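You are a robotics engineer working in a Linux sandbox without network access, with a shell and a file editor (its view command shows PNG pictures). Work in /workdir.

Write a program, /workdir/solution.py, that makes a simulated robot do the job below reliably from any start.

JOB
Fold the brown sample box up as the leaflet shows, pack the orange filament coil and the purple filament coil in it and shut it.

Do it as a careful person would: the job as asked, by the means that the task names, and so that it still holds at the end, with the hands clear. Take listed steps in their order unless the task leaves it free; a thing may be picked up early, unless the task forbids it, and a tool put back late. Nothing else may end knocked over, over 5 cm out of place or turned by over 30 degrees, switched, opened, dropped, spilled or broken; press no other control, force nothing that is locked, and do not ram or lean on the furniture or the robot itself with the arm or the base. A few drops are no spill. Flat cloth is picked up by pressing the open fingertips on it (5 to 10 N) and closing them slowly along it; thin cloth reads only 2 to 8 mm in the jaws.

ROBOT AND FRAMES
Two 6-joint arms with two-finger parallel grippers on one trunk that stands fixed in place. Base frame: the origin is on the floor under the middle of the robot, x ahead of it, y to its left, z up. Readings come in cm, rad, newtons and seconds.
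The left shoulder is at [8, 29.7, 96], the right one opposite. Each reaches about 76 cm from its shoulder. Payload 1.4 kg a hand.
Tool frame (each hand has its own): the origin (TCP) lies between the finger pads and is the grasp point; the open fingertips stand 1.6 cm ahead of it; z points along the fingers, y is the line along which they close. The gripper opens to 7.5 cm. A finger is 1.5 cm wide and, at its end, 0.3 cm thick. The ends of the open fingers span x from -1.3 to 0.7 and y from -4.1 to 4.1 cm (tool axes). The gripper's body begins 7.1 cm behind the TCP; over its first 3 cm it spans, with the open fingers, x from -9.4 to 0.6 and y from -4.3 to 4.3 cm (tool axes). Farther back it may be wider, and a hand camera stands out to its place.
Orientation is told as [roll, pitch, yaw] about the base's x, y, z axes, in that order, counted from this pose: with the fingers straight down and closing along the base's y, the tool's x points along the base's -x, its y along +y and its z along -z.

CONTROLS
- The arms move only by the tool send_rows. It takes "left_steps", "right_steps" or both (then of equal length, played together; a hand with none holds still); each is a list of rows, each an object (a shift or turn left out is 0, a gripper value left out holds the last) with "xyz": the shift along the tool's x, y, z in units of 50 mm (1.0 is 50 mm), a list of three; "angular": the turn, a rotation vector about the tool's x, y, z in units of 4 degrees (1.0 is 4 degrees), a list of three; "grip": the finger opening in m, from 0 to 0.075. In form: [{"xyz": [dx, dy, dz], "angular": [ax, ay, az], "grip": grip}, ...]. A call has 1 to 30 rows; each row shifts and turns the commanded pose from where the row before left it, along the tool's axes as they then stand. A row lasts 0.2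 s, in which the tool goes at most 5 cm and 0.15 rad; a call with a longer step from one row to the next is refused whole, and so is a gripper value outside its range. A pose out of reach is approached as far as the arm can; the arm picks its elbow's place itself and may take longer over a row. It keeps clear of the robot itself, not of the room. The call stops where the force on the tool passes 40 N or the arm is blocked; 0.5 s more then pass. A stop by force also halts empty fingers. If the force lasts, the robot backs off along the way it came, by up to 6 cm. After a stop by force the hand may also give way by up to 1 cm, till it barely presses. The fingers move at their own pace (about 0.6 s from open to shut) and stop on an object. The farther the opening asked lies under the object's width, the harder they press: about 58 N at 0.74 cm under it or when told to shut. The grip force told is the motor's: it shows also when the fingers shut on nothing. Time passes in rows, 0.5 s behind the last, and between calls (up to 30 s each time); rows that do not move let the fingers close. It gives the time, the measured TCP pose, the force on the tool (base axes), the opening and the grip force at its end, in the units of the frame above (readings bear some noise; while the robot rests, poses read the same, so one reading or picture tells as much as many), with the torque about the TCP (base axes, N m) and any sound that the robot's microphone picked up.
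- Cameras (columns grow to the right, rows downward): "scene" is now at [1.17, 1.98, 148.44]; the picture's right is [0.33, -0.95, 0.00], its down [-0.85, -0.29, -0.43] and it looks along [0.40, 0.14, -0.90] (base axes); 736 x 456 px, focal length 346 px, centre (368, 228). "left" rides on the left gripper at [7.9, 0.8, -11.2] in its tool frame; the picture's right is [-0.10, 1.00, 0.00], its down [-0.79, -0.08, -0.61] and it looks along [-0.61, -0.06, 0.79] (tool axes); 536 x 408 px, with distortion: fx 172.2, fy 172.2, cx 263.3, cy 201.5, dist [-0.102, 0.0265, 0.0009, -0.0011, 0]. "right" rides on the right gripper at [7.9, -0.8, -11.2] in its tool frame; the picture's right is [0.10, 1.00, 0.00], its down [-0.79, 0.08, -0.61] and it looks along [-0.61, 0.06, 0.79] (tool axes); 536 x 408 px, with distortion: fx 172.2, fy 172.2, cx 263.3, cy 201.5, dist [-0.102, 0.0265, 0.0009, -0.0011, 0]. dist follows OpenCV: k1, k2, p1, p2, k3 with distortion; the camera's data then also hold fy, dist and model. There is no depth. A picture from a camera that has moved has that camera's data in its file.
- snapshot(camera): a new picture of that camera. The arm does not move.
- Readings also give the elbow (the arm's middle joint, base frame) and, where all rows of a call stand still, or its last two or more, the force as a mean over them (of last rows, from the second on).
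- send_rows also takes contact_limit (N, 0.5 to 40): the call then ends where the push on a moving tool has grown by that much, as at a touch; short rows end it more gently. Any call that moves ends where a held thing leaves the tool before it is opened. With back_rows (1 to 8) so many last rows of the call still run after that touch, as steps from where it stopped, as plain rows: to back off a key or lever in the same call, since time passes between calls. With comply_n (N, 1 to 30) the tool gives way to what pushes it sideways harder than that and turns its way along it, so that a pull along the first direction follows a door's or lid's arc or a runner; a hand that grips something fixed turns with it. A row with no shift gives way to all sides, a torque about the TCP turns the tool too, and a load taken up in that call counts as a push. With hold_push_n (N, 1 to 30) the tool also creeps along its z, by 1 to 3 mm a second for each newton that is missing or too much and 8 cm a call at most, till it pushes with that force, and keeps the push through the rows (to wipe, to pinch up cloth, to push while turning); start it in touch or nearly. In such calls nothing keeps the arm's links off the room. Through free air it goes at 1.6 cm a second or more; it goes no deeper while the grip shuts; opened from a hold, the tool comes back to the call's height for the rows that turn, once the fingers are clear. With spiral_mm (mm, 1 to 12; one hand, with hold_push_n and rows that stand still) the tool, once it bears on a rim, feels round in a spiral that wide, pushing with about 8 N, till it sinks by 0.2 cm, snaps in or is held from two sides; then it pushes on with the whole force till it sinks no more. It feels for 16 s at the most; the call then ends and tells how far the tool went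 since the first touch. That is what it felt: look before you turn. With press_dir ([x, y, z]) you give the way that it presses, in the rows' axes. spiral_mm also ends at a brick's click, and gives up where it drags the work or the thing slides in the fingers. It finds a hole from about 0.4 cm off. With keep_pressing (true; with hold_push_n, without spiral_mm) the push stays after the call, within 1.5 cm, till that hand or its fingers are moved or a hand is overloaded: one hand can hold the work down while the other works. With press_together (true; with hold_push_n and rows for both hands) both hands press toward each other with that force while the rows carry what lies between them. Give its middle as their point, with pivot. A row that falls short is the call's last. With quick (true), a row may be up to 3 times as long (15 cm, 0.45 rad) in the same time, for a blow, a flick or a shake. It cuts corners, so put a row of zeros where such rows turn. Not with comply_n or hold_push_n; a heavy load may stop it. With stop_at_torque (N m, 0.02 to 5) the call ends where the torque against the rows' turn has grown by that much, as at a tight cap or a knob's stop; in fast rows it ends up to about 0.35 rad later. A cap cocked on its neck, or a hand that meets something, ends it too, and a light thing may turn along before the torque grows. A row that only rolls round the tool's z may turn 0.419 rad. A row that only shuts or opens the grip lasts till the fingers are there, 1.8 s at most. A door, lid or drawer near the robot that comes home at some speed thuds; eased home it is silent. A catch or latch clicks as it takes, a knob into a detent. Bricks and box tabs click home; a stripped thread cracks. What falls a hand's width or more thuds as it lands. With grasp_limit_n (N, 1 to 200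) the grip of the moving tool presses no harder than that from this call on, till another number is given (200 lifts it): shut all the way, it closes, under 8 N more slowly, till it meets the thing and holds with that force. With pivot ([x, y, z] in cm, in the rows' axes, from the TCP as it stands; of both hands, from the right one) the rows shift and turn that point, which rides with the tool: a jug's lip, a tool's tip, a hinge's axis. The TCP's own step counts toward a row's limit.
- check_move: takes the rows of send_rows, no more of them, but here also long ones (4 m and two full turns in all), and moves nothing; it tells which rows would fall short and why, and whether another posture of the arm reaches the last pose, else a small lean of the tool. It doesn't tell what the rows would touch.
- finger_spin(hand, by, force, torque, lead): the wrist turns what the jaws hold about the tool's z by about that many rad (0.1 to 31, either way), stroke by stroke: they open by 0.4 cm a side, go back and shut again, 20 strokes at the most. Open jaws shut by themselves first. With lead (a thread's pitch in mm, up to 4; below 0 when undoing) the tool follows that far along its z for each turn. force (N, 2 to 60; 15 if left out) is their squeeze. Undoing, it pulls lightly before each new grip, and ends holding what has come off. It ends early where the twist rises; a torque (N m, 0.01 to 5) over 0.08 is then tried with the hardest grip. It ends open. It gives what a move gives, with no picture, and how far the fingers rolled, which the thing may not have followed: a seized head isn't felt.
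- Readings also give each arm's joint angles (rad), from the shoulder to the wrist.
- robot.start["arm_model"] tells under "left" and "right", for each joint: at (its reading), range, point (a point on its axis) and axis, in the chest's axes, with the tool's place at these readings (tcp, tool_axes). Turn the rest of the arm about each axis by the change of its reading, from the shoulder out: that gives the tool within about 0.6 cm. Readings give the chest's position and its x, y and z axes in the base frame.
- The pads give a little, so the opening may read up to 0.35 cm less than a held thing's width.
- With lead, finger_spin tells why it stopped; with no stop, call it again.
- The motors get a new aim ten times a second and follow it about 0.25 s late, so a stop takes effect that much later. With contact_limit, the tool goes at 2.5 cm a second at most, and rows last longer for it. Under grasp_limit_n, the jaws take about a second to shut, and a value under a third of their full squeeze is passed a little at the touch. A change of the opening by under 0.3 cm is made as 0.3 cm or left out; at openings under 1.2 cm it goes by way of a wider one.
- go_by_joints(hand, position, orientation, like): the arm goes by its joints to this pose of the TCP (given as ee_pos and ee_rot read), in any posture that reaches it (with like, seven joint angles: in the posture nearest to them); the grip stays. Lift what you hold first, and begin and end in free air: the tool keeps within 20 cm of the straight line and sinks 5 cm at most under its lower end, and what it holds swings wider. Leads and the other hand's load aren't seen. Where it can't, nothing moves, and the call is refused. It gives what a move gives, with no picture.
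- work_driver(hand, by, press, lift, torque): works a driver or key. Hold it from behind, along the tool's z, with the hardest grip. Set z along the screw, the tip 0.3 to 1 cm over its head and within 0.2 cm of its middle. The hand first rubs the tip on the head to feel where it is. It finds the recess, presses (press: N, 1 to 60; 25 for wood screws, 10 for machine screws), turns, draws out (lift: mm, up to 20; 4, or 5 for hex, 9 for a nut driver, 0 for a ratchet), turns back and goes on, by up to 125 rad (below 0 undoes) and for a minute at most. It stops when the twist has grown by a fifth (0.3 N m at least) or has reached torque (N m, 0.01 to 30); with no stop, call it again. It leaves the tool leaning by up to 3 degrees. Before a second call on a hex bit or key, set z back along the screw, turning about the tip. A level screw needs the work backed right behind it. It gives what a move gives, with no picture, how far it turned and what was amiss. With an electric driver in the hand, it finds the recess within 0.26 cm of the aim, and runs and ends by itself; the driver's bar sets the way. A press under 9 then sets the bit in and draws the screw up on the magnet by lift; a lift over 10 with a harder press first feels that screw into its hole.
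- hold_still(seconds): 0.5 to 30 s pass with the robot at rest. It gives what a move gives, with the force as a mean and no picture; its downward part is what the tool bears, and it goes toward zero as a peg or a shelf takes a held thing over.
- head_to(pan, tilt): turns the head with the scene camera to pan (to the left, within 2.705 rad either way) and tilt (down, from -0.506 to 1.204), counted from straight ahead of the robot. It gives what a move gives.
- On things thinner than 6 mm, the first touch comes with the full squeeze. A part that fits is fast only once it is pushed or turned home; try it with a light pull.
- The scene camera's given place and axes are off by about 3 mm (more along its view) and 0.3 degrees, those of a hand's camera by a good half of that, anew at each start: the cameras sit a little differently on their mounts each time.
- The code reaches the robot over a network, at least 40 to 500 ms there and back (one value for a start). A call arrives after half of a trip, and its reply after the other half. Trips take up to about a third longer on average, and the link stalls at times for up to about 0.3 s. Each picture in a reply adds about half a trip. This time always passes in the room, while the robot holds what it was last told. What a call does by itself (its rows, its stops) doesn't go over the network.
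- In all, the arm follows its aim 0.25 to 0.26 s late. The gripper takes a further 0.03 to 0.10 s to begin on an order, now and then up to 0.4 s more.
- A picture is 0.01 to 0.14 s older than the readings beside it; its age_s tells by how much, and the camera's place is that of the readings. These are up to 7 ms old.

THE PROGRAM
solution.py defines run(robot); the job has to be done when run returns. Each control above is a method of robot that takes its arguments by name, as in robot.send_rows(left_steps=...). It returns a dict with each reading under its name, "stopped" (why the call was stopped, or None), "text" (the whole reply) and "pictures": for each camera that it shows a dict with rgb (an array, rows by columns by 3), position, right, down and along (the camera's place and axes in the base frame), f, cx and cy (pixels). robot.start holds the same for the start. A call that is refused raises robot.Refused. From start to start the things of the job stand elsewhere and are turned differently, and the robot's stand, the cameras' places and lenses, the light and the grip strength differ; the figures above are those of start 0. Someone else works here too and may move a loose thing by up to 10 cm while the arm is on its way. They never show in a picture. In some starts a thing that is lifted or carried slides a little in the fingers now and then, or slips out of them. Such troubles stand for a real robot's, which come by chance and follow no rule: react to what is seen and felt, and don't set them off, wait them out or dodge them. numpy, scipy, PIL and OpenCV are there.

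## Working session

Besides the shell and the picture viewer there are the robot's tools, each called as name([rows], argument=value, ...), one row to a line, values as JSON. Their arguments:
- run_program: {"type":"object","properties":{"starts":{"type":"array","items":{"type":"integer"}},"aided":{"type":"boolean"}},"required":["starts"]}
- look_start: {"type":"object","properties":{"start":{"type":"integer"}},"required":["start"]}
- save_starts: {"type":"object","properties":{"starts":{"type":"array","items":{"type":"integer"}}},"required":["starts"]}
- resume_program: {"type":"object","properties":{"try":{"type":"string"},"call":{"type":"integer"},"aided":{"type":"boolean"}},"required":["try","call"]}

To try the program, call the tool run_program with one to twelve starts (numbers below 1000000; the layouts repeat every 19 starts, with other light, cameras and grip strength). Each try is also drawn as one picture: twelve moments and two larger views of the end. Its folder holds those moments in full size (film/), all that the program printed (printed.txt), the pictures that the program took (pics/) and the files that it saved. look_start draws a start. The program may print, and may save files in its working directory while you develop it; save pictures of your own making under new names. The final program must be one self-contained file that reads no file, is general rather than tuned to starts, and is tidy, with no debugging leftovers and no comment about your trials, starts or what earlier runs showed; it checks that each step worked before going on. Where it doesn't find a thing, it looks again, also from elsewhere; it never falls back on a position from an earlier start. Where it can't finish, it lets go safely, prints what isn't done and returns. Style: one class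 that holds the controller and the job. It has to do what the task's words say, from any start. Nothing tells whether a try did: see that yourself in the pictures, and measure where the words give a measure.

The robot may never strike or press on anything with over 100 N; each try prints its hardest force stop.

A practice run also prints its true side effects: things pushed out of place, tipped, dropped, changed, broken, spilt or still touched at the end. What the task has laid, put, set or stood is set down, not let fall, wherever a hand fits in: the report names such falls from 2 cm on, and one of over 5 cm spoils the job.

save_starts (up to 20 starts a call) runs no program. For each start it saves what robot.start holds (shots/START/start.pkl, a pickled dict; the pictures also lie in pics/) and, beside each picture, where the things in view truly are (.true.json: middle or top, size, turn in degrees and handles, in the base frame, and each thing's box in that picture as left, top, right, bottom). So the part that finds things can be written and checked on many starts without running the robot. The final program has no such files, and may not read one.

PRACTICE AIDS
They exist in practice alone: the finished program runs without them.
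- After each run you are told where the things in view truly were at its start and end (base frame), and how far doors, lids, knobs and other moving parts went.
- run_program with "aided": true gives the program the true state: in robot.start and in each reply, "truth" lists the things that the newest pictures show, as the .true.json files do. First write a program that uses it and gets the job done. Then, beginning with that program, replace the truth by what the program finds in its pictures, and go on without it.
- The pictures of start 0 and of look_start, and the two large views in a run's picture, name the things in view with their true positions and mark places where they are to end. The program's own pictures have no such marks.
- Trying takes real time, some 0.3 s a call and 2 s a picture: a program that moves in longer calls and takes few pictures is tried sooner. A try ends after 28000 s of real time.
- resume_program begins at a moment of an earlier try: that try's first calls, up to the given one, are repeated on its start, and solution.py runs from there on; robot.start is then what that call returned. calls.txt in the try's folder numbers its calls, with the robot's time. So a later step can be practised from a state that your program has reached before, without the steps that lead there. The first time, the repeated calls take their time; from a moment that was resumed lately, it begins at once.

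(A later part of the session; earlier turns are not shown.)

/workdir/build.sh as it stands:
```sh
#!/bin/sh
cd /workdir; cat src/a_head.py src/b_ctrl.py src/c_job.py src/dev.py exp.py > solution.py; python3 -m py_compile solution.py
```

```bash
cd /workdir && cat src/c_job.py; cat src/dev.py
```

```text
    def look(self, camera="left"):
        return self.see(camera)

    # ---- raising a panel from the table ----

    def jaws(self, name, inner, roll, gap, grip=None, press=0.0, step=None, even=False):
        """The jaws across a crease: the inner fingertip so far out and up from it, the outer one raised by roll."""
        crease = CREASES[name]
        outward = np.append(polar(1, crease.bearing), 0)
        aside = -np.sign(lean(crease.yaw)[:, 1] @ outward) * gap / 2
        point = self.at(np.append(crease.place, inner[1]) + inner[0] * outward, lean(crease.yaw, crease.bearing, roll),
                        gap if grip is None else grip, aside, (0, 0, -press), step)
        return point._replace(aside=0.0) if even else point

    def most_roll(self, name, inner, gap):
        joints = self.aim["left"]
        for roll in range(15, CREASES[name].roll + 1, 5):
            joints, miss = self.solve("left", *self.jaws(name, inner, roll + 2, gap)[:2], joints)
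            if miss > 0.3:
                return max(roll - 5, 15)
        return roll

    def review(self, name, angle, spread, shift=0.4):
        """Look at a panel that has just been let go."""
        if self.unsure["left"]:
            self.anchor("left")
        self.expect(name, angle, spread)
        self.loosen(shift, 2 * shift)
        self.look()

    def pry(self, name, press):
        """Pinch the panel between its crease and its edge and roll the hand, so that it stays up a little."""
        out, up = polar(CREASES[name].width, self.fold(name))
        gap, most = min(out + 1.9, 7.5), min(self.most_roll(name, (0, CARD), out), 45)
        inner, level = out + 0.55 - gap, -2.3
        landed = self.jaws(name, (inner, CARD), level, gap, press=11, even=True)
        self.move(left=[self.jaws(name, (inner, 1.4 + up), level, gap), self.jaws(name, (inner, CARD), level, gap, step=0.5)])
        self.move(left=[landed] + [landed._replace(grip=grip, step=99) for grip in steps(gap, out - 0.2, 0.45)]
                  + [self.jaws(name, (-0.3, CARD), roll, out + 0.1, out - (0.5 if roll < 24 else 0.8),
                               min(press, 11 + 2 * (roll + 3)), 99)
                     for roll in np.r_[level + 1, level + 1, level + 1, steps(level + 1, 16, 3.2), steps(16, most, 5)]], sliding=True)
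        outward = yawed(self.state[2] + CREASES[name].bearing)[:, 0]
        roll = np.degrees(np.arcsin(self.aimed("left")[1][:, 2] @ outward))
        self.move(left=[self.jaws(name, (-0.3, 0.6), roll, 7.5), self.jaws(name, (-0.5, 4), 0.7 * roll, 7.5),
                        self.jaws(name, (-1, 5.5), -2, 7.5)])
        self.review(name, self.fold(name) + 10, 8)

    def clamp(self, name):
        """Shut the jaws on the raised panel's edge, which stands it upright; gives the radius of the fingertips."""
        width, start = CREASES[name].width, self.fold(name)
        out, up = polar(width, start)
        depth = min(up - 0.1, 2.4)
        path = [self.jaws(name, (out - 6, up + 1.5), 0, 7.5), self.jaws(name, (out - 6, up - depth + 0.3), 0, 7.5, step=1)]
        for angle in np.arange(start, 89, 8):
            edge, gap = polar(width, angle), depth / np.tan(np.radians(angle)) + CARD
            gap = min(gap, out + CARD)
            path.append(self.jaws(name, (edge[0] + 0.15 - gap, edge[1] - depth + 0.15), 0, gap, press=3, step=99))
        path.append(self.jaws(name, (-0.15, width - depth + 0.15), 0, CARD, 0, 3))
        self.move(left=path)
        self.tips('clamped')
        return width - depth

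    def clamped(self, name, radius, angle, grip=0.0):
        return self.jaws(name, polar(radius, angle) + polar(CARD / 2, angle + 90) + [0, CARD / 2], angle - 90, CARD, grip, 3, 99)

    def bend(self, name, radius, angle):
        """Lay the clamped panel over as far as the wrist can follow, and let it go where it comes to rest."""
        angle = min(angle, 90 + self.most_roll(name, polar(radius, 135), CARD))
        self.move(left=[self.clamped(name, radius, a) for a in steps(90, angle, 5)])
        self.tips('clamp rolled')
        self.now = self.robot.hold_still(seconds=2)
        rest = 0.6 * angle - 5
        out, up = polar(CREASES[name].width, rest)
        self.move(left=[self.clamped(name, radius, a) for a in steps(angle, min(rest + 10, 90), 7)]
                  + [self.jaws(name, (out - 5, up - 1.5), 0, 7.5, step=1), self.jaws(name, (out - 5, up + 1.5), 0, 7.5)])
        self.review(name, rest, 10, 0.7)

    def press_over(self, name, angle, seconds=2, press=22):
        """With one fingertip holding the box down behind the crease, lay the panel over with the other."""
        width, start = CREASES[name].width, self.fold(name)
        out, up = polar(width, start)
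        behind = min(6.7 - out, width + 0.8)
        roll = min(self.most_roll(name, (-behind, CARD), 4), 35)
        radius = min(behind * np.sin(np.radians(roll)), width - 1.2)

        def pressing(angle):
            span = polar(radius, angle) + polar(CARD / 2, angle - 90) + [behind, -0.3]
            return self.jaws(name, (-behind, 0.45), np.degrees(np.arctan2(span[1], span[0])), np.hypot(*span),
                             press=press, step=99, even=True)

        path = [self.jaws(name, (-behind, up + 1.5), 2, 7.5), self.jaws(name, (-behind, CARD), 2, 7.5, step=1.2),
                self.jaws(name, (-behind, CARD), 2, 7.5, press=press)]
        shut = behind * np.cos(np.radians(roll)) + CARD
        path += [self.jaws(name, (-behind, CARD + 0.15 * part), 2 + part * (roll - 2), 7.5 + part ** 2 * (shut - 7.5),
                           press=press, step=99) for part in steps(0, 1, 0.11)]
        self.move(left=path)
        self.tips(f'anchored behind {behind:.1f} roll {roll} radius {radius:.1f}')
        self.move(left=[pressing(a) for a in steps(90 + roll, angle, 5)])
        self.tips('pressed')
        self.now = self.robot.hold_still(seconds=seconds)
        rest = 0.6 * angle - 4
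        out, up = polar(width, rest)
        self.move(left=[self.jaws(name, (-behind, CARD), 15, 7.5, press=15, step=1),
                        self.jaws(name, (-behind, CARD), 2, 7.5, step=1), self.jaws(name, (-behind, up + 1.5), 2, 7.5)])
        self.review(name, rest - 4, 10, 0.7)

    def carry(self, hand, place):
        """Slide the box, which that hand holds, to this x, y and yaw."""
        tip, rotation = self.local(self.aimed(hand)[0]), yawed(-self.state[2]) @ self.aimed(hand)[1]
        self.state[BOX] = place
        self.move(1.5, **{hand: [self.at(tip + rotation[:, 2] * TIP, rotation)]})
        self.loosen(0.5, 1.5)

    def drag_box(self, place, hands):
        """Press the fingertips on the flat blank and slide it to this x, y and yaw; turning it takes both hands."""
        start, u, v = self.state[BOX].copy(), np.clip(40 - self.state[0], -5, 5), 11 if len(hands) > 1 else 5
        if len(hands) == 1:
            place = np.r_[place[:2], start[2]]

        def pressing(height, press=0.0, step=None):
            return {hand: self.on_floor(hand, u, v, height, press, step) for hand in hands}

        def through(*stages):
            self.move(**{hand: [stage[hand] for stage in stages] for hand in hands})

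        self.swing(**pressing(8))
        for hand in hands:
            self.see(hand)
        through(pressing(2), pressing(CARD, step=0.7), pressing(CARD, 9))
        stages = [pressing(CARD, 9, 1.5)]
        for part in steps(0, 1, 1 / max(np.linalg.norm((place - start) * [1, 1, 0.2]), 1)):
            self.state[BOX] = start + part * (place - start)
            stages.append({hand: point._replace(push=point.push + 4.2 * unit(point.position - stages[-1][hand].position))
                           for hand, point in pressing(CARD, 9, 1.5).items()})
        through(*stages[1:])
        through(pressing(CARD), pressing(8))
        self.loosen(1, 3)
        self.see("left")

    def raise_panel(self, name, rest, place=None):
        self.swing(left=self.jaws(name, (-1, 9), -2, 7.5))
        self.move(left=[self.jaws(name, (-1, 4), -2, 7.5)])
        self.look()
        presses = 0
        for attempt in range(10):
            if self.fold(name) > rest - 4 or presses == 2:
                break
            try:
                if self.fold(name) < 22:
                    self.pry(name, 17)
                elif self.fold(name) < 48:
                    radius = self.clamp(name)
                    if place is not None:
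                        self.carry("left", place)
                    self.bend(name, radius, min(130, (rest + 5) / 0.6))
                else:
                    self.press_over(name, min((rest + 4) / 0.6 + 10, 178))
                    presses += 1
            except Halted:
                self.back_off("left", 7.5)
                self.review(name, self.fold(name) + 10, 12, 0.8)
        self.move(left=[self.jaws(name, (-3, 9), 0, 7.5)])

    def lay_side(self, side):
        """While the right hand holds the box down, lay a side wall over onto the floor, so that it springs back upright."""
        name = ("side", side)
        out = polar(5.8, self.fold(name))[0]

        def touching(out, up, inward=0.0, down=0.0, step=None):
            return self.at((side * (7.65 + out), 4, up), lean(-90, -90, 18), 0, 0.0, (-side * inward, 0, -down), step)

        self.swing(left=touching(out + 2, 10))
        self.hold_floor("right", -3 * side, 4)
        force, inside = 3.0, -3.7
        self.move(left=[touching(out + 2, 4), touching(out + 0.4, 4, step=0.8), touching(0.4, 4, 1.5, step=0.7),
                        touching(-1.5, 3.6, force, step=0.6), touching(inside, 3.1, force, 1, 0.5)])
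        for _ in range(4):
            short = side * self.tip("left")[0] - 7.65 - inside
            if short < 0.3:
                break
            force += min(1.2 * short, 1.5)
            self.move(left=[touching(inside, 3.1, force, 1)])
        self.move(left=[touching(inside - 0.3, 2.7, force + 2.5, 5, 0.3)])
        self.now = self.robot.hold_still(seconds=1)
        self.move(left=[touching(inside, 3.3, step=1), touching(-2, 4.2), touching(1.5, 4.5), touching(1.5, 10)])
        self.leave_floor("right", -3 * side, 4)
        for end in (-1, 1):
            self.expect(("ear", side, end), -2, 4)
        self.review(name, 80, 5, 0.5)

    # ---- the ears ----

    def against(self, place, direction, rotation, force=0.0, step=None):
        """The shut fingers just touch a panel at this place, and push it along the direction."""
        reach = (FINGERS @ rotation.T @ direction).max()
        return self.at(place - reach * direction, rotation, 0, 0.0, force * direction, step)

    def by_ear(self, ear, angle, height, force=0.0, step=None):
        _, side, end = ear
        rotation, shift = panel_frames({("side", side): self.fold(("side", side)), ear: angle})[ear]
        place = rotation @ [side * (7.65 + min(height, 4.3)), end * 11.6, -CARD / 2] + shift + [0, 0, max(height - 4.3, 0)]
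        tool = lean(30 * end * (side > 0), -90 * end, 12 if end > 0 else 20) @ about([0, 1, 0], -12)
        return self.against(place, rotation[:, 2], tool, force, step)

    def fold_ear(self, hand, ear, angle):
        """While the other hand holds the box, push an ear round towards its side wall, so that it springs back square."""
        start = self.fold(ear) - 22
        self.move(**{hand: [self.by_ear(ear, start, 9), self.by_ear(ear, start, 4.3, step=1.2)]
                     + [self.by_ear(ear, a, 4.3, 1, 99) for a in np.r_[steps(start, angle - 20, 10), steps(angle - 20, angle, 5)]]})
        self.now = self.robot.hold_still(seconds=1)
        self.tips('ear', hand)
        self.move(**{hand: [self.by_ear(ear, a, 4.3, 0, 99) for a in steps(angle, 72, 14)] + [self.by_ear(ear, 72, 9)]})
        self.expect(ear, 0.6 * angle - 6, 6)
        self.expect(("side", ear[1]), self.fold(("side", ear[1])), 2)

    def shift_box(self, place):
        """Take the box by the top of a side wall and slide it to this x, y and yaw."""
        name = ("side", 1 if self.state[0] + place[0] < 72 else -1)
        out, up = polar(5.8, self.fold(name))

        def across(out, up, grip, step=None):
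            return self.at((name[1] * (7.65 + out), 1.5, up), lean(-90), grip, step=step)

        self.swing(left=across(out, 9, 4))
        self.see("left")
        self.move(left=[across(out, 6.5, 4), across(out - 0.3, 4.2, 4, 1.2), across(0.2, 4.2, 0.3), across(0, 4.2, 0)])
        self.carry("left", place)
        self.move(left=[across(0.3, 4.2, 3.5), across(0.8, 9, 4)])
        self.loosen(0.5, 1.5)
        self.see("left")

    # ---- the front wall ----

    def on_floor(self, hand, u, v, height, press=0.0, step=None):
        """The shut fingertips over the box's floor, so far from its middle towards that hand, leaning away from the other."""
        side = 1 if hand == "left" else -1
        return self.at((u, side * v, height), lean(0, -90 * side, 28) @ about([0, 1, 0], -15), 0, 0.0, (0, 0, -press), step)

    def hold_floor(self, hand, u=1, v=2.5):
        self.swing(**{hand: self.on_floor(hand, u, v + 1.5, 10)})
        self.see(hand)
        self.move(**{hand: [self.on_floor(hand, u, v, 2), self.on_floor(hand, u, v, CARD, step=0.7),
                            self.on_floor(hand, u, v, CARD, 4)]})
        for press in (17, 12, 9) if hand == "left" else (8, 7, 6):
            with suppress(Halted):
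                return self.move(**{hand: [self.on_floor(hand, u, v, CARD, press)]})

    def leave_floor(self, hand, u=1, v=2.5):
        self.move(**{hand: [self.on_floor(hand, u, v, CARD), self.on_floor(hand, u, v + 1.5, 10), self.on_floor(hand, u, v + 27, 14)]})

    def crease_top(self, squeeze=30, most=55):
        """Pry up the narrow top of the front wall: one fingertip holds the wall down, the other drags the top up."""
        up = polar(5.7, self.fold("inner"))[1]

        def anchored(behind, roll, gap, press=0.0, step=99, height=CARD, grip=None):
            return self.jaws("inner", (-0.6 - behind, height), roll, gap, grip, press, step, True)

        self.move(left=[anchored(1.6, 0, 7.5, step=2.5, height=up + 1.5), anchored(1.6, 0, 7.5, step=1), anchored(1.6, 0, 7.5, 15, 1)]
                  + [anchored(1.6, np.interp(gap, [3, 5.5, 7.5], [0, 10, 0]), gap, 15) for gap in steps(7.5, 2.8, 0.5)], sliding=True)
        self.move(left=[anchored(1.6, 0, 2.2, 18, grip=0)] * 4
                  + [anchored(np.interp(roll, [5, 25], [1.6, 0.2]), roll, np.interp(roll, [5, 25], [2.1, 0.6]), 18, grip=0)
                     for roll in steps(0, most, 4)], sliding=True, grasp_limit_n=squeeze)
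        self.tips('rolled')
        self.now = self.robot.hold_still(seconds=2)
        self.move(left=[anchored(0.2, 30, 0.6, 10, 1, grip=0), anchored(0.5, 5, 3, step=1.5, height=1), anchored(1, 0, 5, step=2.5, height=8)],
                  sliding=True, grasp_limit_n=200)
        self.expect("top", 35, 4)
        self.review("inner", 42, 8, 1)

    def deepen_top(self):
        """Clamp the top together with the inner wall, right down at its crease, and lay both over."""
< truncated lines 273-279 >
....5]), 16, grip=0)
                        for roll in steps(0, 58, 3)], sliding=True)
        self.now = self.robot.hold_still(seconds=2)
        self.move(left=[across(0.1, 30, 0.5, 8, 1, grip=0), across(0.3, 5, 4, step=1.5, height=1),
                        across(0.5, 0, 5, step=2.5, height=8)], sliding=True)
        self.expect("top", 62, 4)
        self.review("inner", 36, 8, 1)

    def on_inner(self, front, roll, radius, grip, lift=0.0, step=None):
        """The jaws across the inner wall, which stands on the front wall's end and leans by roll towards the lid."""
        out, up = polar(5.81, front) + polar(0.68, front + self.fold("top")) + polar(radius, 90 + roll)
        return self.at((-1, -8.15 - out, CARD / 2 + up), lean(0, -90, roll) @ about([0, 1, 0], -12), grip,
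                       0.0, (0, 0, lift), step)

    def lift_front(self):
        """Lift the front wall by the inner wall, so that it stays up a little."""
        start = self.fold("top") + self.fold("inner") - 90
        self.move(right=[self.on_inner(0, start, 7.5, 4.5), self.on_inner(0, start, 3.6, 4.5, step=1.2),
                         self.on_inner(0, start, 3.6, 0.3), self.on_inner(0, start, 3.6, 0)])
        self.tips('clamped','right')
        self.move(right=[self.on_inner(a, np.interp(a, [0, 56], [start, 18]), 3.6, 0, 3, 99) for a in steps(0, 56, 4)])
        self.now = self.robot.hold_still(seconds=1.5)
        self.move(right=[self.on_inner(a, np.interp(a, [28, 56], [3, 16]), 3.6, 0, 0, 99) for a in steps(56, 28, 6)]
                  + [self.on_inner(27, 3, 3.6, 4.5), self.on_inner(27, 3, 8, 4.5)])

    def straddle(self, outer, span, grip=None, push=(0, 0), step=None):
        """One fingertip outside the front wall at (v, w), the other so far from it towards the lid and up."""
        gap = np.hypot(*span)
        rotation = lean(0, 90, np.degrees(np.arctan2(span[1], span[0]))) @ about([0, 1, 0], -10)
        return self.at((0, *outer), rotation, gap if grip is None else grip, -gap / 2, (0, *push), step)._replace(aside=0.0)

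    def on_front(self, angle, radius, span, force):
        outer = [-8.15, CARD / 2] + polar(radius, 180 - angle) + polar(CARD / 2, 270 - angle)
        return self.straddle(outer, span, None, polar(force, 90 - angle), 0.6)

    def lock_front(self):
        shut = polar(CARD, 55)
        self.swing(right=self.straddle((-20, 9), shut))
        self.move(right=[self.straddle((-17, 1.3), shut), self.straddle((-12.6, 1.5), shut, step=0.8)]
                  + [self.on_front(angle, 3.9, shut, force) for angle, force in ((35, 2), (55, 3), (72, 4), (88, 4))])
        self.now = self.robot.hold_still(seconds=1)
        self.move(right=[self.straddle((-13.5, 3.2), shut), self.straddle((-13.5, 3.2), polar(7.5, 58))])
        self.move(right=[self.on_front(angle, 4.4, polar(7.5, roll), force) for angle, roll, force in ((50, 55, 1), (70, 52, 3), (90, 45, 4))])
        for outer, inner, push in ((4.5, 7.3, (4, 0)), (4.4, 6, (2, -6)), (4, 5, (1, -9)), (3.6, 4, (0, -9)), (2.6, 2.6, (0, -9))):
            self.move(right=[self.straddle((-8.3, outer), (3.1, inner - outer), None, push, 0.4)], sliding=True)
        self.move(right=[self.straddle((-8.3, 1), (gap, 0), None, (0, -8), 0.4) for gap in (2.6, 2.2, 1.8, 1.4, 1)], sliding=True)
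        self.move(right=[self.straddle((-8.3, 1), (1, 0), 0, (0, -8))] * 3, sliding=True, grasp_limit_n=12)
        self.now = self.robot.hold_still(seconds=1)
        self.p(self.now['right_finger_gap'], self.now['right_grip_force'], self.truth_text())
        self.move(right=[self.straddle((-9.3, 1.5), (3, 0))], grasp_limit_n=200)
        self.move(right=[self.straddle((-9.3, 9), (3, 0))])

    # ---- the back wall and the lid ----

    def on_flap(self, back, roll, radius, grip, step=None):
        """The jaws across the flap while the back wall and the lid stand at this angle."""
        out, up = polar(21.14, back) + polar(radius, 90 + roll)
        return self.at((0, 8.15 + out, CARD / 2 + up), lean(0, 90, roll) @ about([0, 1, 0], -15), grip, step=step)

    def behind_lid(self, radius, angle, roll, step=None):
        out, up = polar(radius, angle)
        return self.at((0, 8.15 + out, CARD / 2 + up), lean(0, -90, roll) @ about([0, 1, 0], -15), 0, step=step)

    def raise_back(self):
        start = self.fold("flap") - 90
        self.swing(left=self.on_flap(0, start, 9, 4.5))
        self.see("left")
        self.hold_floor("right")
        start = self.fold("flap") - 90
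        self.move(left=[self.on_flap(0, start, 6.5, 4.5), self.on_flap(0, start, 3, 4.5, 1.2), self.on_flap(0, start, 3, 0.3),
                        self.on_flap(0, start, 3, 0)])
        self.move(left=[self.on_flap(a, min(start + a, start + 0.75 * a + 3), 3, 0, 99) for a in steps(0, 55, 3)])
        self.now = self.robot.hold_still(seconds=1)
        self.move(left=[self.on_flap(a, start + 0.75 * a + 3, 3, 0, 99) for a in steps(55, 27, 4)]
                  + [self.on_flap(26, start + 24, 3, 4.5), self.on_flap(26, start + 24, 8, 4.5), self.on_flap(35, 0, 12, 4.5)])
        self.expect("back", 26, 5)
        self.expect("lid", 0, 2)
        self.expect("flap", self.fold("flap"), 5)
        self.see("left")
        back = self.fold("back")
        self.move(left=[self.behind_lid(29, back + 8, 20), self.behind_lid(26, back - 9, 50), self.behind_lid(19, back - 8, 50)])
        self.move(left=[self.behind_lid(np.interp(a, [25, 60], [19, 16]), a, 50, 99) for a in steps(back - 8, 98, 4)])
        self.now = self.robot.hold_still(seconds=2)
        self.move(left=[self.behind_lid(16, 60, 50), self.behind_lid(22, 35, 50), self.behind_lid(28, 35, 40)])
        self.leave_floor("right")
        self.expect("back", 48, 6)
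        self.expect("lid", 3, 5)
        self.see("right")

    def closing(self, angle, push, radius=4.5):
        """One fingertip holds the back wall upright; the other has laid the lid over by this angle."""
        span = [-0.3, 1.37] + polar(radius, 90 + angle) + polar(CARD / 2, angle)
        gap = np.hypot(*span)
        return self.at((0, 8.45, 4.6), lean(0, -90, np.degrees(np.arctan2(span[1], -span[0]))), gap, gap / 2, (0, *push),
                       0.5)._replace(aside=0.0)

    def close_lid(self):
        block = lean(0, 90, 35)
        self.swing(right=self.at((0, -13, 9), block, 0))
        self.see("right")
        self.move(right=[self.at((0, -10.5, 3.5), block), self.at((0, -8.7, 3.5), block, step=0.7)])
        behind = lean(0, -90, 62)
        self.move(left=[self.at((0, 24, 5), behind, 0), self.at((0, 15, 2.6), behind), self.at((0, 12, 3), behind)])
        for outer, gap, push in (((10.3, 4), 3, 3), ((8.9, 4.6), 5.5, 3)):
            self.move(left=[self.at((0, *outer), behind, gap, gap / 2, (0, -push, 0), 0.8)])
        for angle, push in ((15, (-4, -1)), (30, (-4, -2)), (45, (-4, -4)), (60, (-4, -6)), (75, (-4, -8)), (90, (-4, -12))):
            self.move(left=[self.closing(angle, push)])
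        self.move(right=[self.at((0, -11, 5), block), self.at((0, -11, 9), block), self.at((0, -5.5, 9), block)])
        self.move(right=[self.at((0, -5.5, 6.1), block, step=0.6)])
        self.move(right=[self.at((0, -5.5, 6.1), block, push=(0, 0, -15))])
        self.now = self.robot.hold_still(seconds=5)
        self.move(left=[self.closing(80, (0, 0))._replace(grip=7.5), self.at((0, 12, 13), lean(0, -90, 25))])
        self.move(right=[self.at((0, -5.5, 6.1), block), self.at((0, -5.5, 8), block, step=0.5)])
        self.move(right=[self.at((0, -14, 14), block)])


# ================= development harness =================
import pickle, time, sys, os, traceback
np.set_printoptions(precision=2, suppress=True, linewidth=220)
TN={'front wall':'front','wall top':'top','inner wall':'inner','back wall':'back','lid':'lid','lid flap':'flap','left side':('side',-1),'right side':('side',1),'left lid wing':('wing',-1),'right lid wing':('wing',1),'left back ear':('ear',-1,1),'right back ear':('ear',1,1),'left front ear':('ear',-1,-1),'right front ear':('ear',1,-1)}
def short(n):
    if isinstance(n,str): return n
    return {'side':'S','wing':'W','ear':'E'}[n[0]]+'nf'[n[1]>0]+('FB'[n[2]>0] if len(n)>2 else '')
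def vec(v,n=1): return '('+','.join('0' if abs(x)<.5*10.**-n else f'{x:.{n}f}' for x in v)+')'
def true_box(truth):
    now={t['name']:t for t in truth}
    if 'brown sample box' not in now: return None
    b=now['brown sample box']; c=np.array(b['centre']); num=0
    for nm,p in(('lid',None),('front wall',(0,-8.15)),('back wall',(0,8.15)),('left side',(-7.65,0)),('right side',(7.65,0))):
        t=now.get('brown sample box '+nm)
        if t and p: d=np.array(t['pivot'])-c; num+=complex(d[0],d[1])*complex(p[0],-p[1])
    yaw=np.degrees(np.angle(num)) if abs(num)>100 else b['yaw']
    return np.array([c[0],c[1],yaw]),b['tilt'],c[2]
RESUME=None
START=int((re.findall(r'start(\d+)',os.getcwd()) or [0])[-1])
class Spy:
    def __init__(s,robot,dev): s._r=robot; s._d=dev; s.start=robot.start; s.Refused=robot.Refused
    def __getattr__(s,name):
        def call(**kw):
            d=s._d
            if name=='snapshot': d.mark()
            r=getattr(s._r,name)(**kw); d.got(name,kw,r); return r
        return call
class Dev(BoxPacker):
    verbose=True; use_truth=False
    def __init__(s,robot):
        s.log=[]; s.T={}; s.tb=None; s.n=0; s.out=open('trace.txt','w',buffering=1); s.fits=[]; s.seen_now=set()
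        spy=Spy(robot,s)
        if RESUME:
            log=pickle.load(open(f'/workdir/runs/{RESUME[0]}/log.pkl','rb')); spy.start={**log[0]['reply'],**robot.start}; spy.start['chest position']=log[0]['reply']['chest position']
        BoxPacker.__init__(s,spy); s.got('start',{},spy.start); s.n=0
        if RESUME: s.restore(log,RESUME[1]); s.p('RESUMED',RESUME,'ee diff',[vec(np.subtract(robot.start[h+'_ee_pos'],s.now[h+'_ee_pos']),2) for h in HANDS if h+'_ee_pos' in robot.start]); s.got('start',{},robot.start)
    def mark(s): pass
    def got(s,name,kw,r):
        if name not in('snapshot','check_move','start'): s.n+=1
        elif name=='snapshot': s.n+=1
        s.log.append(dict(call=name,n=s.n,kw=kw,reply=r,state=s.state.copy(),cov=s.cov.copy(),aim=dict(s.aim),sent=dict(s.sent),lead=dict(s.lead),grip=dict(s.grip),push=dict(s.push),bias=dict(s.bias),extra={k:pickle.loads(pickle.dumps(getattr(s,k))) for k in getattr(s,'KEEP',()) if hasattr(s,k)}))
        if 'truth' in r:
            s.seen_now=set()
            for t in r['truth']:
                k=TN.get(t['name'][17:],t['name']); s.T[k]=t; s.seen_now.add(k)
            s.tb=true_box(r['truth']) or s.tb
        for l in r.get('text','').split('\n'):
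            if l and not l.startswith(('left_','right_','left joints','right joints','clock','chest','head','taken','stops so far')): s.p('   TEXT',l.replace('out of reach, approached as far as the arm can','OOR').replace('the commanded pose is now the measured one','CMD=MEAS')[:260])
    def p(s,*a): print(*a,file=s.out)
    def truth_text(s):
        if s.tb is None: return ''
        return ' '.join(f"{short(k)}={s.T[k]['now']:.0f}{'' if k in s.seen_now else '?'}" for k in NAMES if k in s.T and abs(s.T[k]['now'])>2.5)+f" | box{vec(s.tb[0])}"+(f" tilt{s.tb[1]}" if s.tb[1] else '')
    def play(s,plans,**kw):
        miss=max(r.miss for rows in plans.values() for r in rows)
        try: BoxPacker.play(s,plans,**kw); ok=None
        except Halted as e: ok=e
        t=f"#{s.n} t={s.now['clock']:.0f} "
        for h in plans:
            p,R=s.aimed(h); F=np.array(s.now[h+'_contact_force'])@yawed(s.state[2]); a=plans[h][-1].aside; q=s.local(p+R@[0,a,TIP])
            t+=f"{h[0].upper()}{vec(q)} d{vec(s.tip(h,a)-q)} F{vec(F,0)} g{s.now[h+'_finger_gap']:.1f} "
        s.p(t+(f'MISS {miss:.1f} ' if miss>.3 else '')+s.truth_text())
        if ok: raise ok
    def track(s,name,cam,*a,**k):
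        t0=time.process_time(); before=s.state.copy(); s.fit=None; sh=BoxPacker.track(s,name,cam,*a,**k)
        s.p(f"#{s.n} see {name} share {sh:.2f} ({time.process_time()-t0:.1f}s) est",' '.join(f"{short(k)}={a:.0f}" for k,a in zip(NAMES,s.state[FOLDS]) if abs(a)>1.5),vec(s.state[:3]),'TRUE',s.truth_text())
        if s.fit is not None: cv2.imwrite(f'fit_{s.n:03d}_{name}.jpg',draw_fit(s.fit),[1,92])
        return sh
    def take_truth(s,folds=True):
        s.state[BOX]=s.tb[0]; s.cov[BOX,:]=0; s.cov[:,BOX]=0; s.cov[BOX,BOX]=np.diag([.05,.05,.3])**2
        for k in NAMES:
            if folds and k in s.seen_now: s.expect(k,s.T[k]['now'],.5)
    def look(s,*a,**k):
        r=BoxPacker.look(s,*a,**k)
        if s.use_truth: s.take_truth()
        return r
    def tips(s,tag,hand='left'):
        g=s.now[hand+'_finger_gap']; sh=0; s.p('     ',tag,vec(s.tip(hand,-g/2)-sh),vec(s.tip(hand,g/2)-sh),'grip',s.now[hand+'_grip_force'],'T',vec(np.array(s.now[hand+'_wrist_torque'])@yawed(s.state[2]),2))
    def probe(s,tag,hand='left'):
        """true tool pose by one picture, estimate untouched"""
        keep=s.state.copy(),s.cov.copy(); s.loosen(.5,1); s.cov[ERRORS[hand],:]=0; s.cov[:,ERRORS[hand]]=0
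        cam=s.picture(hand); model=s.corrected(hand,cam,np.r_[s.state,np.zeros(6)])[0]; p,R=s.pose(hand)
        sh=BoxPacker.track(s,hand,cam,8); c=s.fit[0]; D=c.axes@model.axes.T; R2=D@R; p2=c.position+D@(p-model.position)
        st=s.state; s.state=s.fit[1][:SIZE]; g=s.now[hand+'_finger_gap']
        tips=[s.local(p2+R2@[0,a*g/2,TIP]) for a in(-1,1)]; Y=yawed(s.state[2])
        s.state,s.cov=keep
        s.p(f"      probe {tag} sh {sh:.2f} rot-model{vec(np.degrees(rotvec(D))@Y)} rot-aim{vec(np.degrees(rotvec(R2@s.aimed(hand)[1].T))@Y)} tips{vec(tips[0],2)}{vec(tips[1],2)} grip {s.now[hand+'_grip_force']} T{vec(np.array(s.now[hand+'_wrist_torque'])@Y,2)}")
    def restore(s,log,n):
        i=max(i for i,e in enumerate(log) if e['n']==n); e=log[min(i+1,len(log)-1)]
        s.arms=log[0]['arms']; s.state,s.cov=e['state'],e['cov']; e=log[i]; s.aim,s.sent,s.lead,s.grip,s.push,s.bias=e['aim'],e['sent'],e['lead'],e['grip'],e['push'],e['bias']
        for k,v in e['extra'].items(): setattr(s,k,v)
        for e in log[:i+1]:
            if 'clock' in e['reply']: s.now=e['reply']
            for t in e['reply'].get('truth',[]): s.T[TN.get(t['name'][17:],t['name'])]=t
        s.unsure={h:False for h in HANDS}; s.n=n; s.log=[dict(e,reply={**e['reply'],'pictures':{}}) for e in log[:i+1]]; s.tb=true_box(list(s.T.values()))
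    def save(s):
        s.log[0]['arms']=s.arms; pickle.dump(s.log,open('log.pkl','wb'))
def draw_fit(fit,sc=1.5):
    cam,state,e,off,w=fit
    im=cv2.resize(cam.rgb[...,::-1],None,fx=sc,fy=sc,interpolation=cv2.INTER_CUBIC)
    for p,n,o,k in zip(e.pixel,e.normal,off,w):
        cv2.circle(im,tuple(((p+.5)*sc).astype(int).tolist()),1,(0,255,0) if k>.4 else (0,0,255),-1)
    return im
def run(robot):
    d=Dev(robot)
    try: experiment(d)
    except Exception: d.p(traceback.format_exc()); print('EXCEPTION')
    finally: d.save()
```

```bash
cd /workdir && sh build.sh && python3 -c "import solution" && cat tr.py
```

```text
import sys,re,glob
# tr.py run from_call to_call [-s: keep see lines in full] ; prints only truth values that changed
run=sys.argv[1]; a=int(sys.argv[2]) if len(sys.argv)>2 else 0; b=int(sys.argv[3]) if len(sys.argv)>3 else 9999
flags=sys.argv[4] if len(sys.argv)>4 else ''
d=[p for p in sorted(glob.glob(f'/workdir/runs/{run}*')) if p.endswith(run)] or sorted(glob.glob(f'/workdir/runs/{run}*'))
last={}; box=None; n=0
for l in open(d[0]+'/trace.txt'):
    l=l.rstrip(); m=re.match(r'#(\d+)',l)
    if m: n=int(m[1])
    def vals(t): return {k:int(v) for k,v,q in re.findall(r'([A-Za-z]+)=(-?\d+)(\??)',t) if k!='t'}
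    if '| box' in l:
        head,bx=l.split('| box'); 
        if 'TRUE' in head: head,tt=head.split('TRUE')
        else:
            mm=re.search(r' (?!t=)[A-Za-z]+=-?\d',head); tt=head[mm.start():] if mm else ''; head=head[:mm.start()] if mm else head
        tv=vals(tt); ch=' '.join(f'{k}={tv.get(k,0)}' for k in {**last,**tv} if abs(tv.get(k,0)-last.get(k,0))>2)
        for k in {**last,**tv}:
            if abs(tv.get(k,0)-last.get(k,0))>2: last[k]=tv.get(k,0)
        p=[float(x) for x in re.findall(r'-?[\d.]+',bx)[:3]]; bt=''
        if box is None or max(abs(p[0]-box[0]),abs(p[1]-box[1]),abs(p[2]-box[2])/4)>.35 or 'tilt' in bx: box=p; bt=' box'+bx
        if ' see ' in head:
            ev=vals(head); e=[float(x) for x in re.findall(r'-?[\d.]+',head[head.rindex('('):])]
            sh=re.search(r'see (\w+) share ([\d.]+)',head)
            bad=' '.join(f'{k}:{ev.get(k,0)}/{tv.get(k,0)}' for k in {**ev,**tv} if abs(ev.get(k,0)-tv.get(k,0))>4)
            l=f'#{n} see {sh[1][0]} {sh[2]} err({e[0]-p[0]:.1f},{e[1]-p[1]:.1f},{e[2]-p[2]:.1f}) {bad} {ch}{bt}'
            if 's' in flags and not bad: continue
        else: l=re.sub(r' t=\d+','',head).rstrip()+' '+ch+bt
    elif l.startswith('      ') and 't' in flags: continue
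    if a<=n<=b: print(l.strip()[:200])
```

run_program(starts=[31,16,12,18], aided=true)

```text
start 31: the program ran to its end; ended at 200 s after 91 calls; force stops 0; side effects: sample box is still touched; sample box right side is still touched; picture: runs/047_start31/film.png
truly, at the start (base frame, cm): brown sample box middle [36.4, 14.1, 74.2], turned -5.0 degrees; orange filament coil middle [32.3, -21.4, 74.8], turned 78.0 degrees; brown sample box inside top [36.4, 14.3, 74.3], turned -5.0 degrees; purple filament coil middle [61.8, -16.3, 74.8], turned -154.0 degrees; brown sample box left side middle [25.9, 15.0, 74.2], turned to -0.0 degrees (shut 90.0, open 0.0); brown sample box left front ear middle [25.0, 4.3, 74.2], turned to 0.0 degrees (shut 90.0, open 0.0); brown sample box front wall middle [35.5, 3.1, 74.2], turned to 0.0 degrees (shut 90.0, open 0.0); brown sample box left back ear middle [26.8, 25.7, 74.2], turned to -0.0 degrees (shut 90.0, open 0.0); brown sample box back wall middle [37.3, 25.2, 74.2], turned to -0.1 degrees (shut 90.0, open 0.0); brown sample box wall top middle [35.2, -0.1, 74.2], turned to -0.0 degrees (shut 90.0, open 0.0); brown sample box right side middle [46.9, 13.3, 74.2], turned to -0.0 degrees (shut 90.0, open 0.0); brown sample box inner wall middle [35.0, -3.3, 74.2], turned to -0.0 degrees (shut 90.0, open 0.0); brown sample box right front ear middle [46.0, 2.5, 74.2], turned to 0.0 degrees (shut 90.0, open 0.0); brown sample box right back ear middle [47.8, 24.0, 74.2], turned to -0.0 degrees (shut 90.0, open 0.0); brown sample box lid middle [38.2, 35.7, 74.2], turned to 0.0 degrees (shut 90.0, open 0.0); brown sample box left lid wing middle [28.8, 36.8, 74.2], turned to -0.0 degrees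 (shut 90.0, open 0.0)
truly, at the end (base frame, cm): brown sample box middle [37.4, 15.3, 74.1], turned -3.0 degrees; orange filament coil middle [32.3, -21.4, 74.8], turned 78.0 degrees; brown sample box inside top [37.4, 15.5, 74.3], turned -3.0 degrees; purple filament coil middle [61.8, -16.3, 74.8], turned -154.0 degrees; brown sample box right side middle [42.8, 15.0, 76.0], turned to 140.0 degrees (shut 90.0, open 0.0); brown sample box right back ear middle [43.8, 25.7, 76.5], turned to -12.3 degrees (shut 90.0, open 0.0); brown sample box front wall middle [36.8, 4.2, 74.2], turned to 0.0 degrees (shut 90.0, open 0.0); brown sample box left side middle [29.4, 15.7, 77.0], turned to 82.7 degrees (shut 90.0, open 0.0); brown sample box left front ear middle [28.3, 5.0, 77.0], turned to -11.2 degrees (shut 90.0, open 0.0); brown sample box back wall middle [38.0, 26.4, 74.1], turned to 0.0 degrees (shut 90.0, open 0.0); brown sample box wall top middle [36.7, 1.0, 74.2], turned to 0.1 degrees (shut 90.0, open 0.0); brown sample box right front ear middle [42.7, 4.3, 76.5], turned to -12.3 degrees (shut 90.0, open 0.0); brown sample box inner wall middle [36.5, -1.7, 75.7], turned to 33.3 degrees (shut 90.0, open 0.0); brown sample box left back ear middle [29.4, 26.4, 77.0], turned to -11.2 degrees (shut 90.0, open 0.0); brown sample box lid middle [38.5, 36.9, 74.2], turned to -0.0 degrees (shut 90.0, open 0.0); brown sample box right lid wing middle [48.0, 36.7, 74.2], turned to 0.3 degrees (shut 90.0, open 0.0)
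truly, parts that move: brown sample box left side turns from 90 (shut) to 0 (open) degrees: -0 at the start, -0 to 147.3 on the way, 82.7 at the end; brown sample box left front ear turns from 90 (shut) to 0 (open) degrees: 0 at the start, -28.2 to 0.2 on the way, -11.2 at the end; brown sample box front wall turns from 90 (shut) to 0 (open) degrees: 0 at the start, -0.2 to 0.7 on the way, 0 at the end; brown sample box left back ear turns from 90 (shut) to 0 (open) degrees: -0 at the start, -28.2 to 0.1 on the way, -11.2 at the end; brown sample box back wall turns from 90 (shut) to 0 (open) degrees: -0.1 at the start, -0.1 to 0.2 on the way, 0 at the end; brown sample box wall top turns from 90 (shut) to 0 (open) degrees: -0 at the start, -0.5 to 12.5 on the way, 0.1 at the end; brown sample box right side turns from 90 (shut) to 0 (open) degrees: -0 at the start, -0 to 140.2 on the way, 140 at the end; brown sample box inner wall turns from 90 (shut) to 0 (open) degrees: -0 at the start, -0 to 76 on the way, 33.3 at the end
EXCEPTION

start 16: the program ran to its end; ended at 222 s after 109 calls; force stops 1, the hardest at 40 N; side effects: sample box is still touched; sample box right side is still touched; picture: runs/047_start16/film.png
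truly, at the start (base frame, cm): brown sample box middle [38.9, 18.0, 74.1], turned 15.0 degrees; orange filament coil middle [33.9, -20.4, 74.8], turned -92.0 degrees; brown sample box inside top [38.9, 18.2, 74.3], turned 15.0 degrees; purple filament coil middle [50.0, -16.6, 74.8], turned 62.0 degrees; brown sample box left side middle [28.7, 15.3, 74.1], turned to -0.0 degrees (shut 90.0, open 0.0); brown sample box left front ear middle [31.5, 4.9, 74.1], turned to -0.0 degrees (shut 90.0, open 0.0); brown sample box left back ear middle [26.0, 25.7, 74.1], turned to 0.0 degrees (shut 90.0, open 0.0); brown sample box front wall middle [41.7, 7.3, 74.1], turned to -0.0 degrees (shut 90.0, open 0.0); brown sample box back wall middle [36.1, 28.7, 74.1], turned to -0.0 degrees (shut 90.0, open 0.0); brown sample box wall top middle [42.6, 4.2, 74.1], turned to -0.0 degrees (shut 90.0, open 0.0); brown sample box inner wall middle [43.4, 1.1, 74.1], turned to -0.0 degrees (shut 90.0, open 0.0); brown sample box right side middle [49.1, 20.7, 74.1], turned to -0.0 degrees (shut 90.0, open 0.0); brown sample box right front ear middle [51.9, 10.3, 74.1], turned to -0.0 degrees (shut 90.0, open 0.0); brown sample box right back ear middle [46.4, 31.1, 74.1], turned to 0.0 degrees (shut 90.0, open 0.0); brown sample box left lid wing middle [24.2, 36.9, 74.1], turned to 0.0 degrees (shut 90.0, open 0.0); brown sample box lid middle [33.4, 38.9, 74.1], turned to -0.0 degrees (shut 90.0, open 0.0)
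truly, at the end (base frame, cm): brown sample box middle [38.7, 15.5, 74.1], turned 1.0 degrees; orange filament coil middle [33.9, -20.4, 74.8], turned -92.0 degrees; brown sample box inside top [38.7, 15.6, 74.3], turned 1.0 degrees; purple filament coil middle [50.0, -16.6, 74.8], turned 62.0 degrees; brown sample box right side middle [44.1, 15.6, 76.0], turned to 140.5 degrees (shut 90.0, open 0.0); brown sample box right back ear middle [44.4, 26.2, 76.5], turned to -13.7 degrees (shut 90.0, open 0.0); brown sample box front wall middle [38.8, 4.4, 74.2], turned to 0.1 degrees (shut 90.0, open 0.0); brown sample box left side middle [30.6, 15.4, 77.0], turned to 82.7 degrees (shut 90.0, open 0.0); brown sample box left front ear middle [30.3, 4.6, 77.0], turned to -10.7 degrees (shut 90.0, open 0.0); brown sample box back wall middle [38.5, 26.5, 74.1], turned to 0.0 degrees (shut 90.0, open 0.0); brown sample box wall top middle [38.9, 1.2, 74.2], turned to 0.1 degrees (shut 90.0, open 0.0); brown sample box right front ear middle [44.7, 4.9, 76.5], turned to -13.7 degrees (shut 90.0, open 0.0); brown sample box inner wall middle [38.9, -1.5, 75.8], turned to 35.1 degrees (shut 90.0, open 0.0); brown sample box left back ear middle [29.9, 26.1, 77.0], turned to -10.8 degrees (shut 90.0, open 0.0); brown sample box lid middle [38.4, 37.1, 74.2], turned to -0.0 degrees (shut 90.0, open 0.0); brown sample box right lid wing middle [47.8, 37.6, 74.2], turned to 0.3 degrees (shut 90.0, open 0.0)
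truly, parts that move: brown sample box left side turns from 90 (shut) to 0 (open) degrees: -0 at the start, -0 to 147.2 on the way, 82.7 at the end; brown sample box left front ear turns from 90 (shut) to 0 (open) degrees: -0 at the start, -27.9 to 0.2 on the way, -10.7 at the end; brown sample box left back ear turns from 90 (shut) to 0 (open) degrees: 0 at the start, -27.9 to 0.1 on the way, -10.8 at the end; brown sample box front wall turns from 90 (shut) to 0 (open) degrees: -0 at the start, -0.2 to 0.7 on the way, 0.1 at the end; brown sample box back wall turns from 90 (shut) to 0 (open) degrees: -0 at the start, -0 to 0.3 on the way, 0 at the end; brown sample box wall top turns from 90 (shut) to 0 (open) degrees: -0 at the start, -0.4 to 12.2 on the way, 0.1 at the end; brown sample box inner wall turns from 90 (shut) to 0 (open) degrees: -0 at the start, -0 to 79.4 on the way, 35.1 at the end; brown sample box right side turns from 90 (shut) to 0 (open) degrees: -0 at the start, -0 to 140.8 on the way, 140.5 at the end
EXCEPTION

start 12: the program ran to its end; ended at 197 s after 92 calls; force stops 0; side effects: sample box is still touched; sample box right side is still touched; picture: runs/047_start12/film.png
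truly, at the start (base frame, cm): brown sample box middle [36.4, 14.1, 74.2], turned -5.0 degrees; orange filament coil middle [32.3, -21.4, 74.8], turned 78.0 degrees; brown sample box inside top [36.4, 14.3, 74.3], turned -5.0 degrees; purple filament coil middle [61.8, -16.3, 74.8], turned -154.0 degrees; brown sample box left side middle [25.9, 15.0, 74.2], turned to -0.0 degrees (shut 90.0, open 0.0); brown sample box left front ear middle [25.0, 4.3, 74.2], turned to 0.0 degrees (shut 90.0, open 0.0); brown sample box front wall middle [35.5, 3.1, 74.2], turned to 0.0 degrees (shut 90.0, open 0.0); brown sample box wall top middle [35.2, -0.1, 74.2], turned to -0.0 degrees (shut 90.0, open 0.0); brown sample box inner wall middle [35.0, -3.3, 74.2], turned to -0.0 degrees (shut 90.0, open 0.0); brown sample box left back ear middle [26.8, 25.7, 74.2], turned to -0.0 degrees (shut 90.0, open 0.0); brown sample box back wall middle [37.3, 25.2, 74.2], turned to -0.1 degrees (shut 90.0, open 0.0); brown sample box right side middle [46.9, 13.3, 74.2], turned to -0.0 degrees (shut 90.0, open 0.0); brown sample box right front ear middle [46.0, 2.5, 74.2], turned to 0.0 degrees (shut 90.0, open 0.0); brown sample box right back ear middle [47.8, 24.0, 74.2], turned to -0.0 degrees (shut 90.0, open 0.0); brown sample box lid middle [38.2, 35.7, 74.2], turned to 0.0 degrees (shut 90.0, open 0.0); brown sample box left lid wing middle [28.8, 36.8, 74.2], turned to -0.0 degrees (shut 90.0, open 0.0)
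truly, at the end (base frame, cm): brown sample box middle [39.3, 15.5, 74.1], turned -7.0 degrees; orange filament coil middle [32.3, -21.4, 74.8], turned 78.0 degrees; brown sample box inside top [39.3, 15.7, 74.3], turned -7.0 degrees; purple filament coil middle [61.8, -16.3, 74.8], turned -154.0 degrees; brown sample box right side middle [44.6, 14.8, 76.0], turned to 140.7 degrees (shut 90.0, open 0.0); brown sample box right back ear middle [46.4, 25.3, 76.5], turned to -14.1 degrees (shut 90.0, open 0.0); brown sample box left side middle [31.3, 16.5, 77.0], turned to 81.6 degrees (shut 90.0, open 0.0); brown sample box front wall middle [37.9, 4.5, 74.2], turned to 0.0 degrees (shut 90.0, open 0.0); brown sample box left front ear middle [29.5, 5.9, 77.0], turned to -9.1 degrees (shut 90.0, open 0.0); brown sample box back wall middle [40.7, 26.5, 74.1], turned to 0.1 degrees (shut 90.0, open 0.0); brown sample box wall top middle [37.5, 1.3, 74.2], turned to -0.1 degrees (shut 90.0, open 0.0); brown sample box right front ear middle [43.8, 4.2, 76.5], turned to -14.2 degrees (shut 90.0, open 0.0); brown sample box inner wall middle [37.1, -1.4, 75.8], turned to 34.4 degrees (shut 90.0, open 0.0); brown sample box left back ear middle [32.2, 27.2, 76.9], turned to -9.2 degrees (shut 90.0, open 0.0); brown sample box lid middle [42.0, 36.9, 74.2], turned to -0.0 degrees (shut 90.0, open 0.0); brown sample box right lid wing middle [51.4, 36.1, 74.2], turned to 0.3 degrees (shut 90.0, open 0.0)
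truly, parts that move: brown sample box left side turns from 90 (shut) to 0 (open) degrees: -0 at the start, -0 to 145.9 on the way, 81.6 at the end; brown sample box left front ear turns from 90 (shut) to 0 (open) degrees: 0 at the start, -25.5 to 0.3 on the way, -9.1 at the end; brown sample box front wall turns from 90 (shut) to 0 (open) degrees: 0 at the start, -0.2 to 1 on the way, 0 at the end; brown sample box wall top turns from 90 (shut) to 0 (open) degrees: -0 at the start, -0.6 to 3.7 on the way, -0.1 at the end; brown sample box inner wall turns from 90 (shut) to 0 (open) degrees: -0 at the start, -0 to 76.9 on the way, 34.4 at the end; brown sample box left back ear turns from 90 (shut) to 0 (open) degrees: -0 at the start, -25.5 to 0.2 on the way, -9.2 at the end; brown sample box back wall turns from 90 (shut) to 0 (open) degrees: -0.1 at the start, -0.1 to 0.2 on the way, 0.1 at the end; brown sample box right side turns from 90 (shut) to 0 (open) degrees: -0 at the start, -0 to 140.8 on the way, 140.7 at the end
EXCEPTION

start 18: the program ran to its end; ended at 274 s after 125 calls; force stops 0; side effects: sample box is still touched; picture: runs/047_start18/film.png
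truly, at the start (base frame, cm): brown sample box middle [40.6, 9.7, 74.1], turned 4.0 degrees; orange filament coil middle [24.6, -18.2, 74.8], turned -127.0 degrees; brown sample box inside top [40.6, 9.9, 74.3], turned 4.0 degrees; purple filament coil middle [56.6, -15.0, 74.8], turned 155.0 degrees; brown sample box back wall middle [39.8, 20.8, 74.1], turned to -0.0 degrees (shut 90.0, open 0.0); brown sample box left back ear middle [29.3, 19.6, 74.1], turned to 0.0 degrees (shut 90.0, open 0.0); brown sample box left side middle [30.1, 8.9, 74.1], turned to -0.0 degrees (shut 90.0, open 0.0); brown sample box lid middle [38.9, 31.3, 74.1], turned to 0.0 degrees (shut 90.0, open 0.0); brown sample box left lid wing middle [29.5, 30.9, 74.1], turned to 0.0 degrees (shut 90.0, open 0.0); brown sample box right back ear middle [50.3, 21.3, 74.1], turned to 0.0 degrees (shut 90.0, open 0.0); brown sample box right side middle [51.2, 10.5, 74.1], turned to -0.0 degrees (shut 90.0, open 0.0); brown sample box front wall middle [41.5, -1.3, 74.1], turned to -0.0 degrees (shut 90.0, open 0.0); brown sample box left front ear middle [31.0, -1.8, 74.1], turned to -0.0 degrees (shut 90.0, open 0.0); brown sample box right lid wing middle [48.3, 32.4, 74.1], turned to 0.0 degrees (shut 90.0, open 0.0); brown sample box wall top middle [41.7, -4.5, 74.1], turned to -0.0 degrees (shut 90.0, open 0.0); brown sample box right front ear middle [52.0, -0.2, 74.1], turned to -0.0 degrees (shut 90.0, open 0.0)
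truly, at the end (base frame, cm): brown sample box middle [38.3, 9.5, 74.1], turned 0.0 degrees; orange filament coil middle [24.6, -18.2, 74.8], turned -127.0 degrees; brown sample box inside top [38.3, 9.6, 74.3], turned 0.0 degrees; purple filament coil middle [56.6, -15.0, 74.8], turned 155.0 degrees; brown sample box left front ear middle [29.6, -1.2, 76.9], turned to -11.6 degrees (shut 90.0, open 0.0); brown sample box back wall middle [38.3, 20.5, 74.1], turned to 0.1 degrees (shut 90.0, open 0.0); brown sample box right side middle [46.9, 9.4, 76.9], turned to 70.8 degrees (shut 90.0, open 0.0); brown sample box left side middle [30.2, 9.5, 77.0], turned to 82.2 degrees (shut 90.0, open 0.0); brown sample box right back ear middle [46.9, 20.2, 76.9], turned to 1.4 degrees (shut 90.0, open 0.0); brown sample box left back ear middle [30.4, 20.3, 77.0], turned to 2.1 degrees (shut 90.0, open 0.0); brown sample box front wall middle [38.2, -1.6, 74.2], turned to 0.6 degrees (shut 90.0, open 0.0); brown sample box wall top middle [38.2, -4.9, 74.2], turned to 0.2 degrees (shut 90.0, open 0.0); brown sample box inner wall middle [38.2, -7.5, 75.9], turned to 34.6 degrees (shut 90.0, open 0.0); brown sample box right front ear middle [44.2, 0.8, 77.8], turned to 74.7 degrees (shut 90.0, open 0.0); brown sample box lid middle [38.4, 31.1, 74.2], turned to -0.1 degrees (shut 90.0, open 0.0); brown sample box right lid wing middle [47.8, 31.4, 74.2], turned to 0.3 degrees (shut 90.0, open 0.0)
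truly, parts that move: brown sample box back wall turns from 90 (shut) to 0 (open) degrees: -0 at the start, -3 to 0.2 on the way, 0.1 at the end; brown sample box left back ear turns from 90 (shut) to 0 (open) degrees: 0 at the start, -30.3 to 10 on the way, 2.1 at the end; brown sample box left side turns from 90 (shut) to 0 (open) degrees: -0 at the start, -0 to 147.8 on the way, 82.2 at the end; brown sample box lid turns from 90 (shut) to 0 (open) degrees: 0 at the start, -0.2 to 2.2 on the way, -0.1 at the end; brown sample box left lid wing turns from 90 (shut) to 0 (open) degrees: 0 at the start, 0 to 0.3 on the way, 0.2 at the end; brown sample box right back ear turns from 90 (shut) to 0 (open) degrees: 0 at the start, -21.1 to 1.4 on the way, 1.4 at the end; brown sample box right side turns from 90 (shut) to 0 (open) degrees: -0 at the start, -0 to 144.4 on the way, 70.8 at the end; brown sample box front wall turns from 90 (shut) to 0 (open) degrees: -0 at the start, -0.2 to 1.2 on the way, 0.6 at the end
EXCEPTION
```

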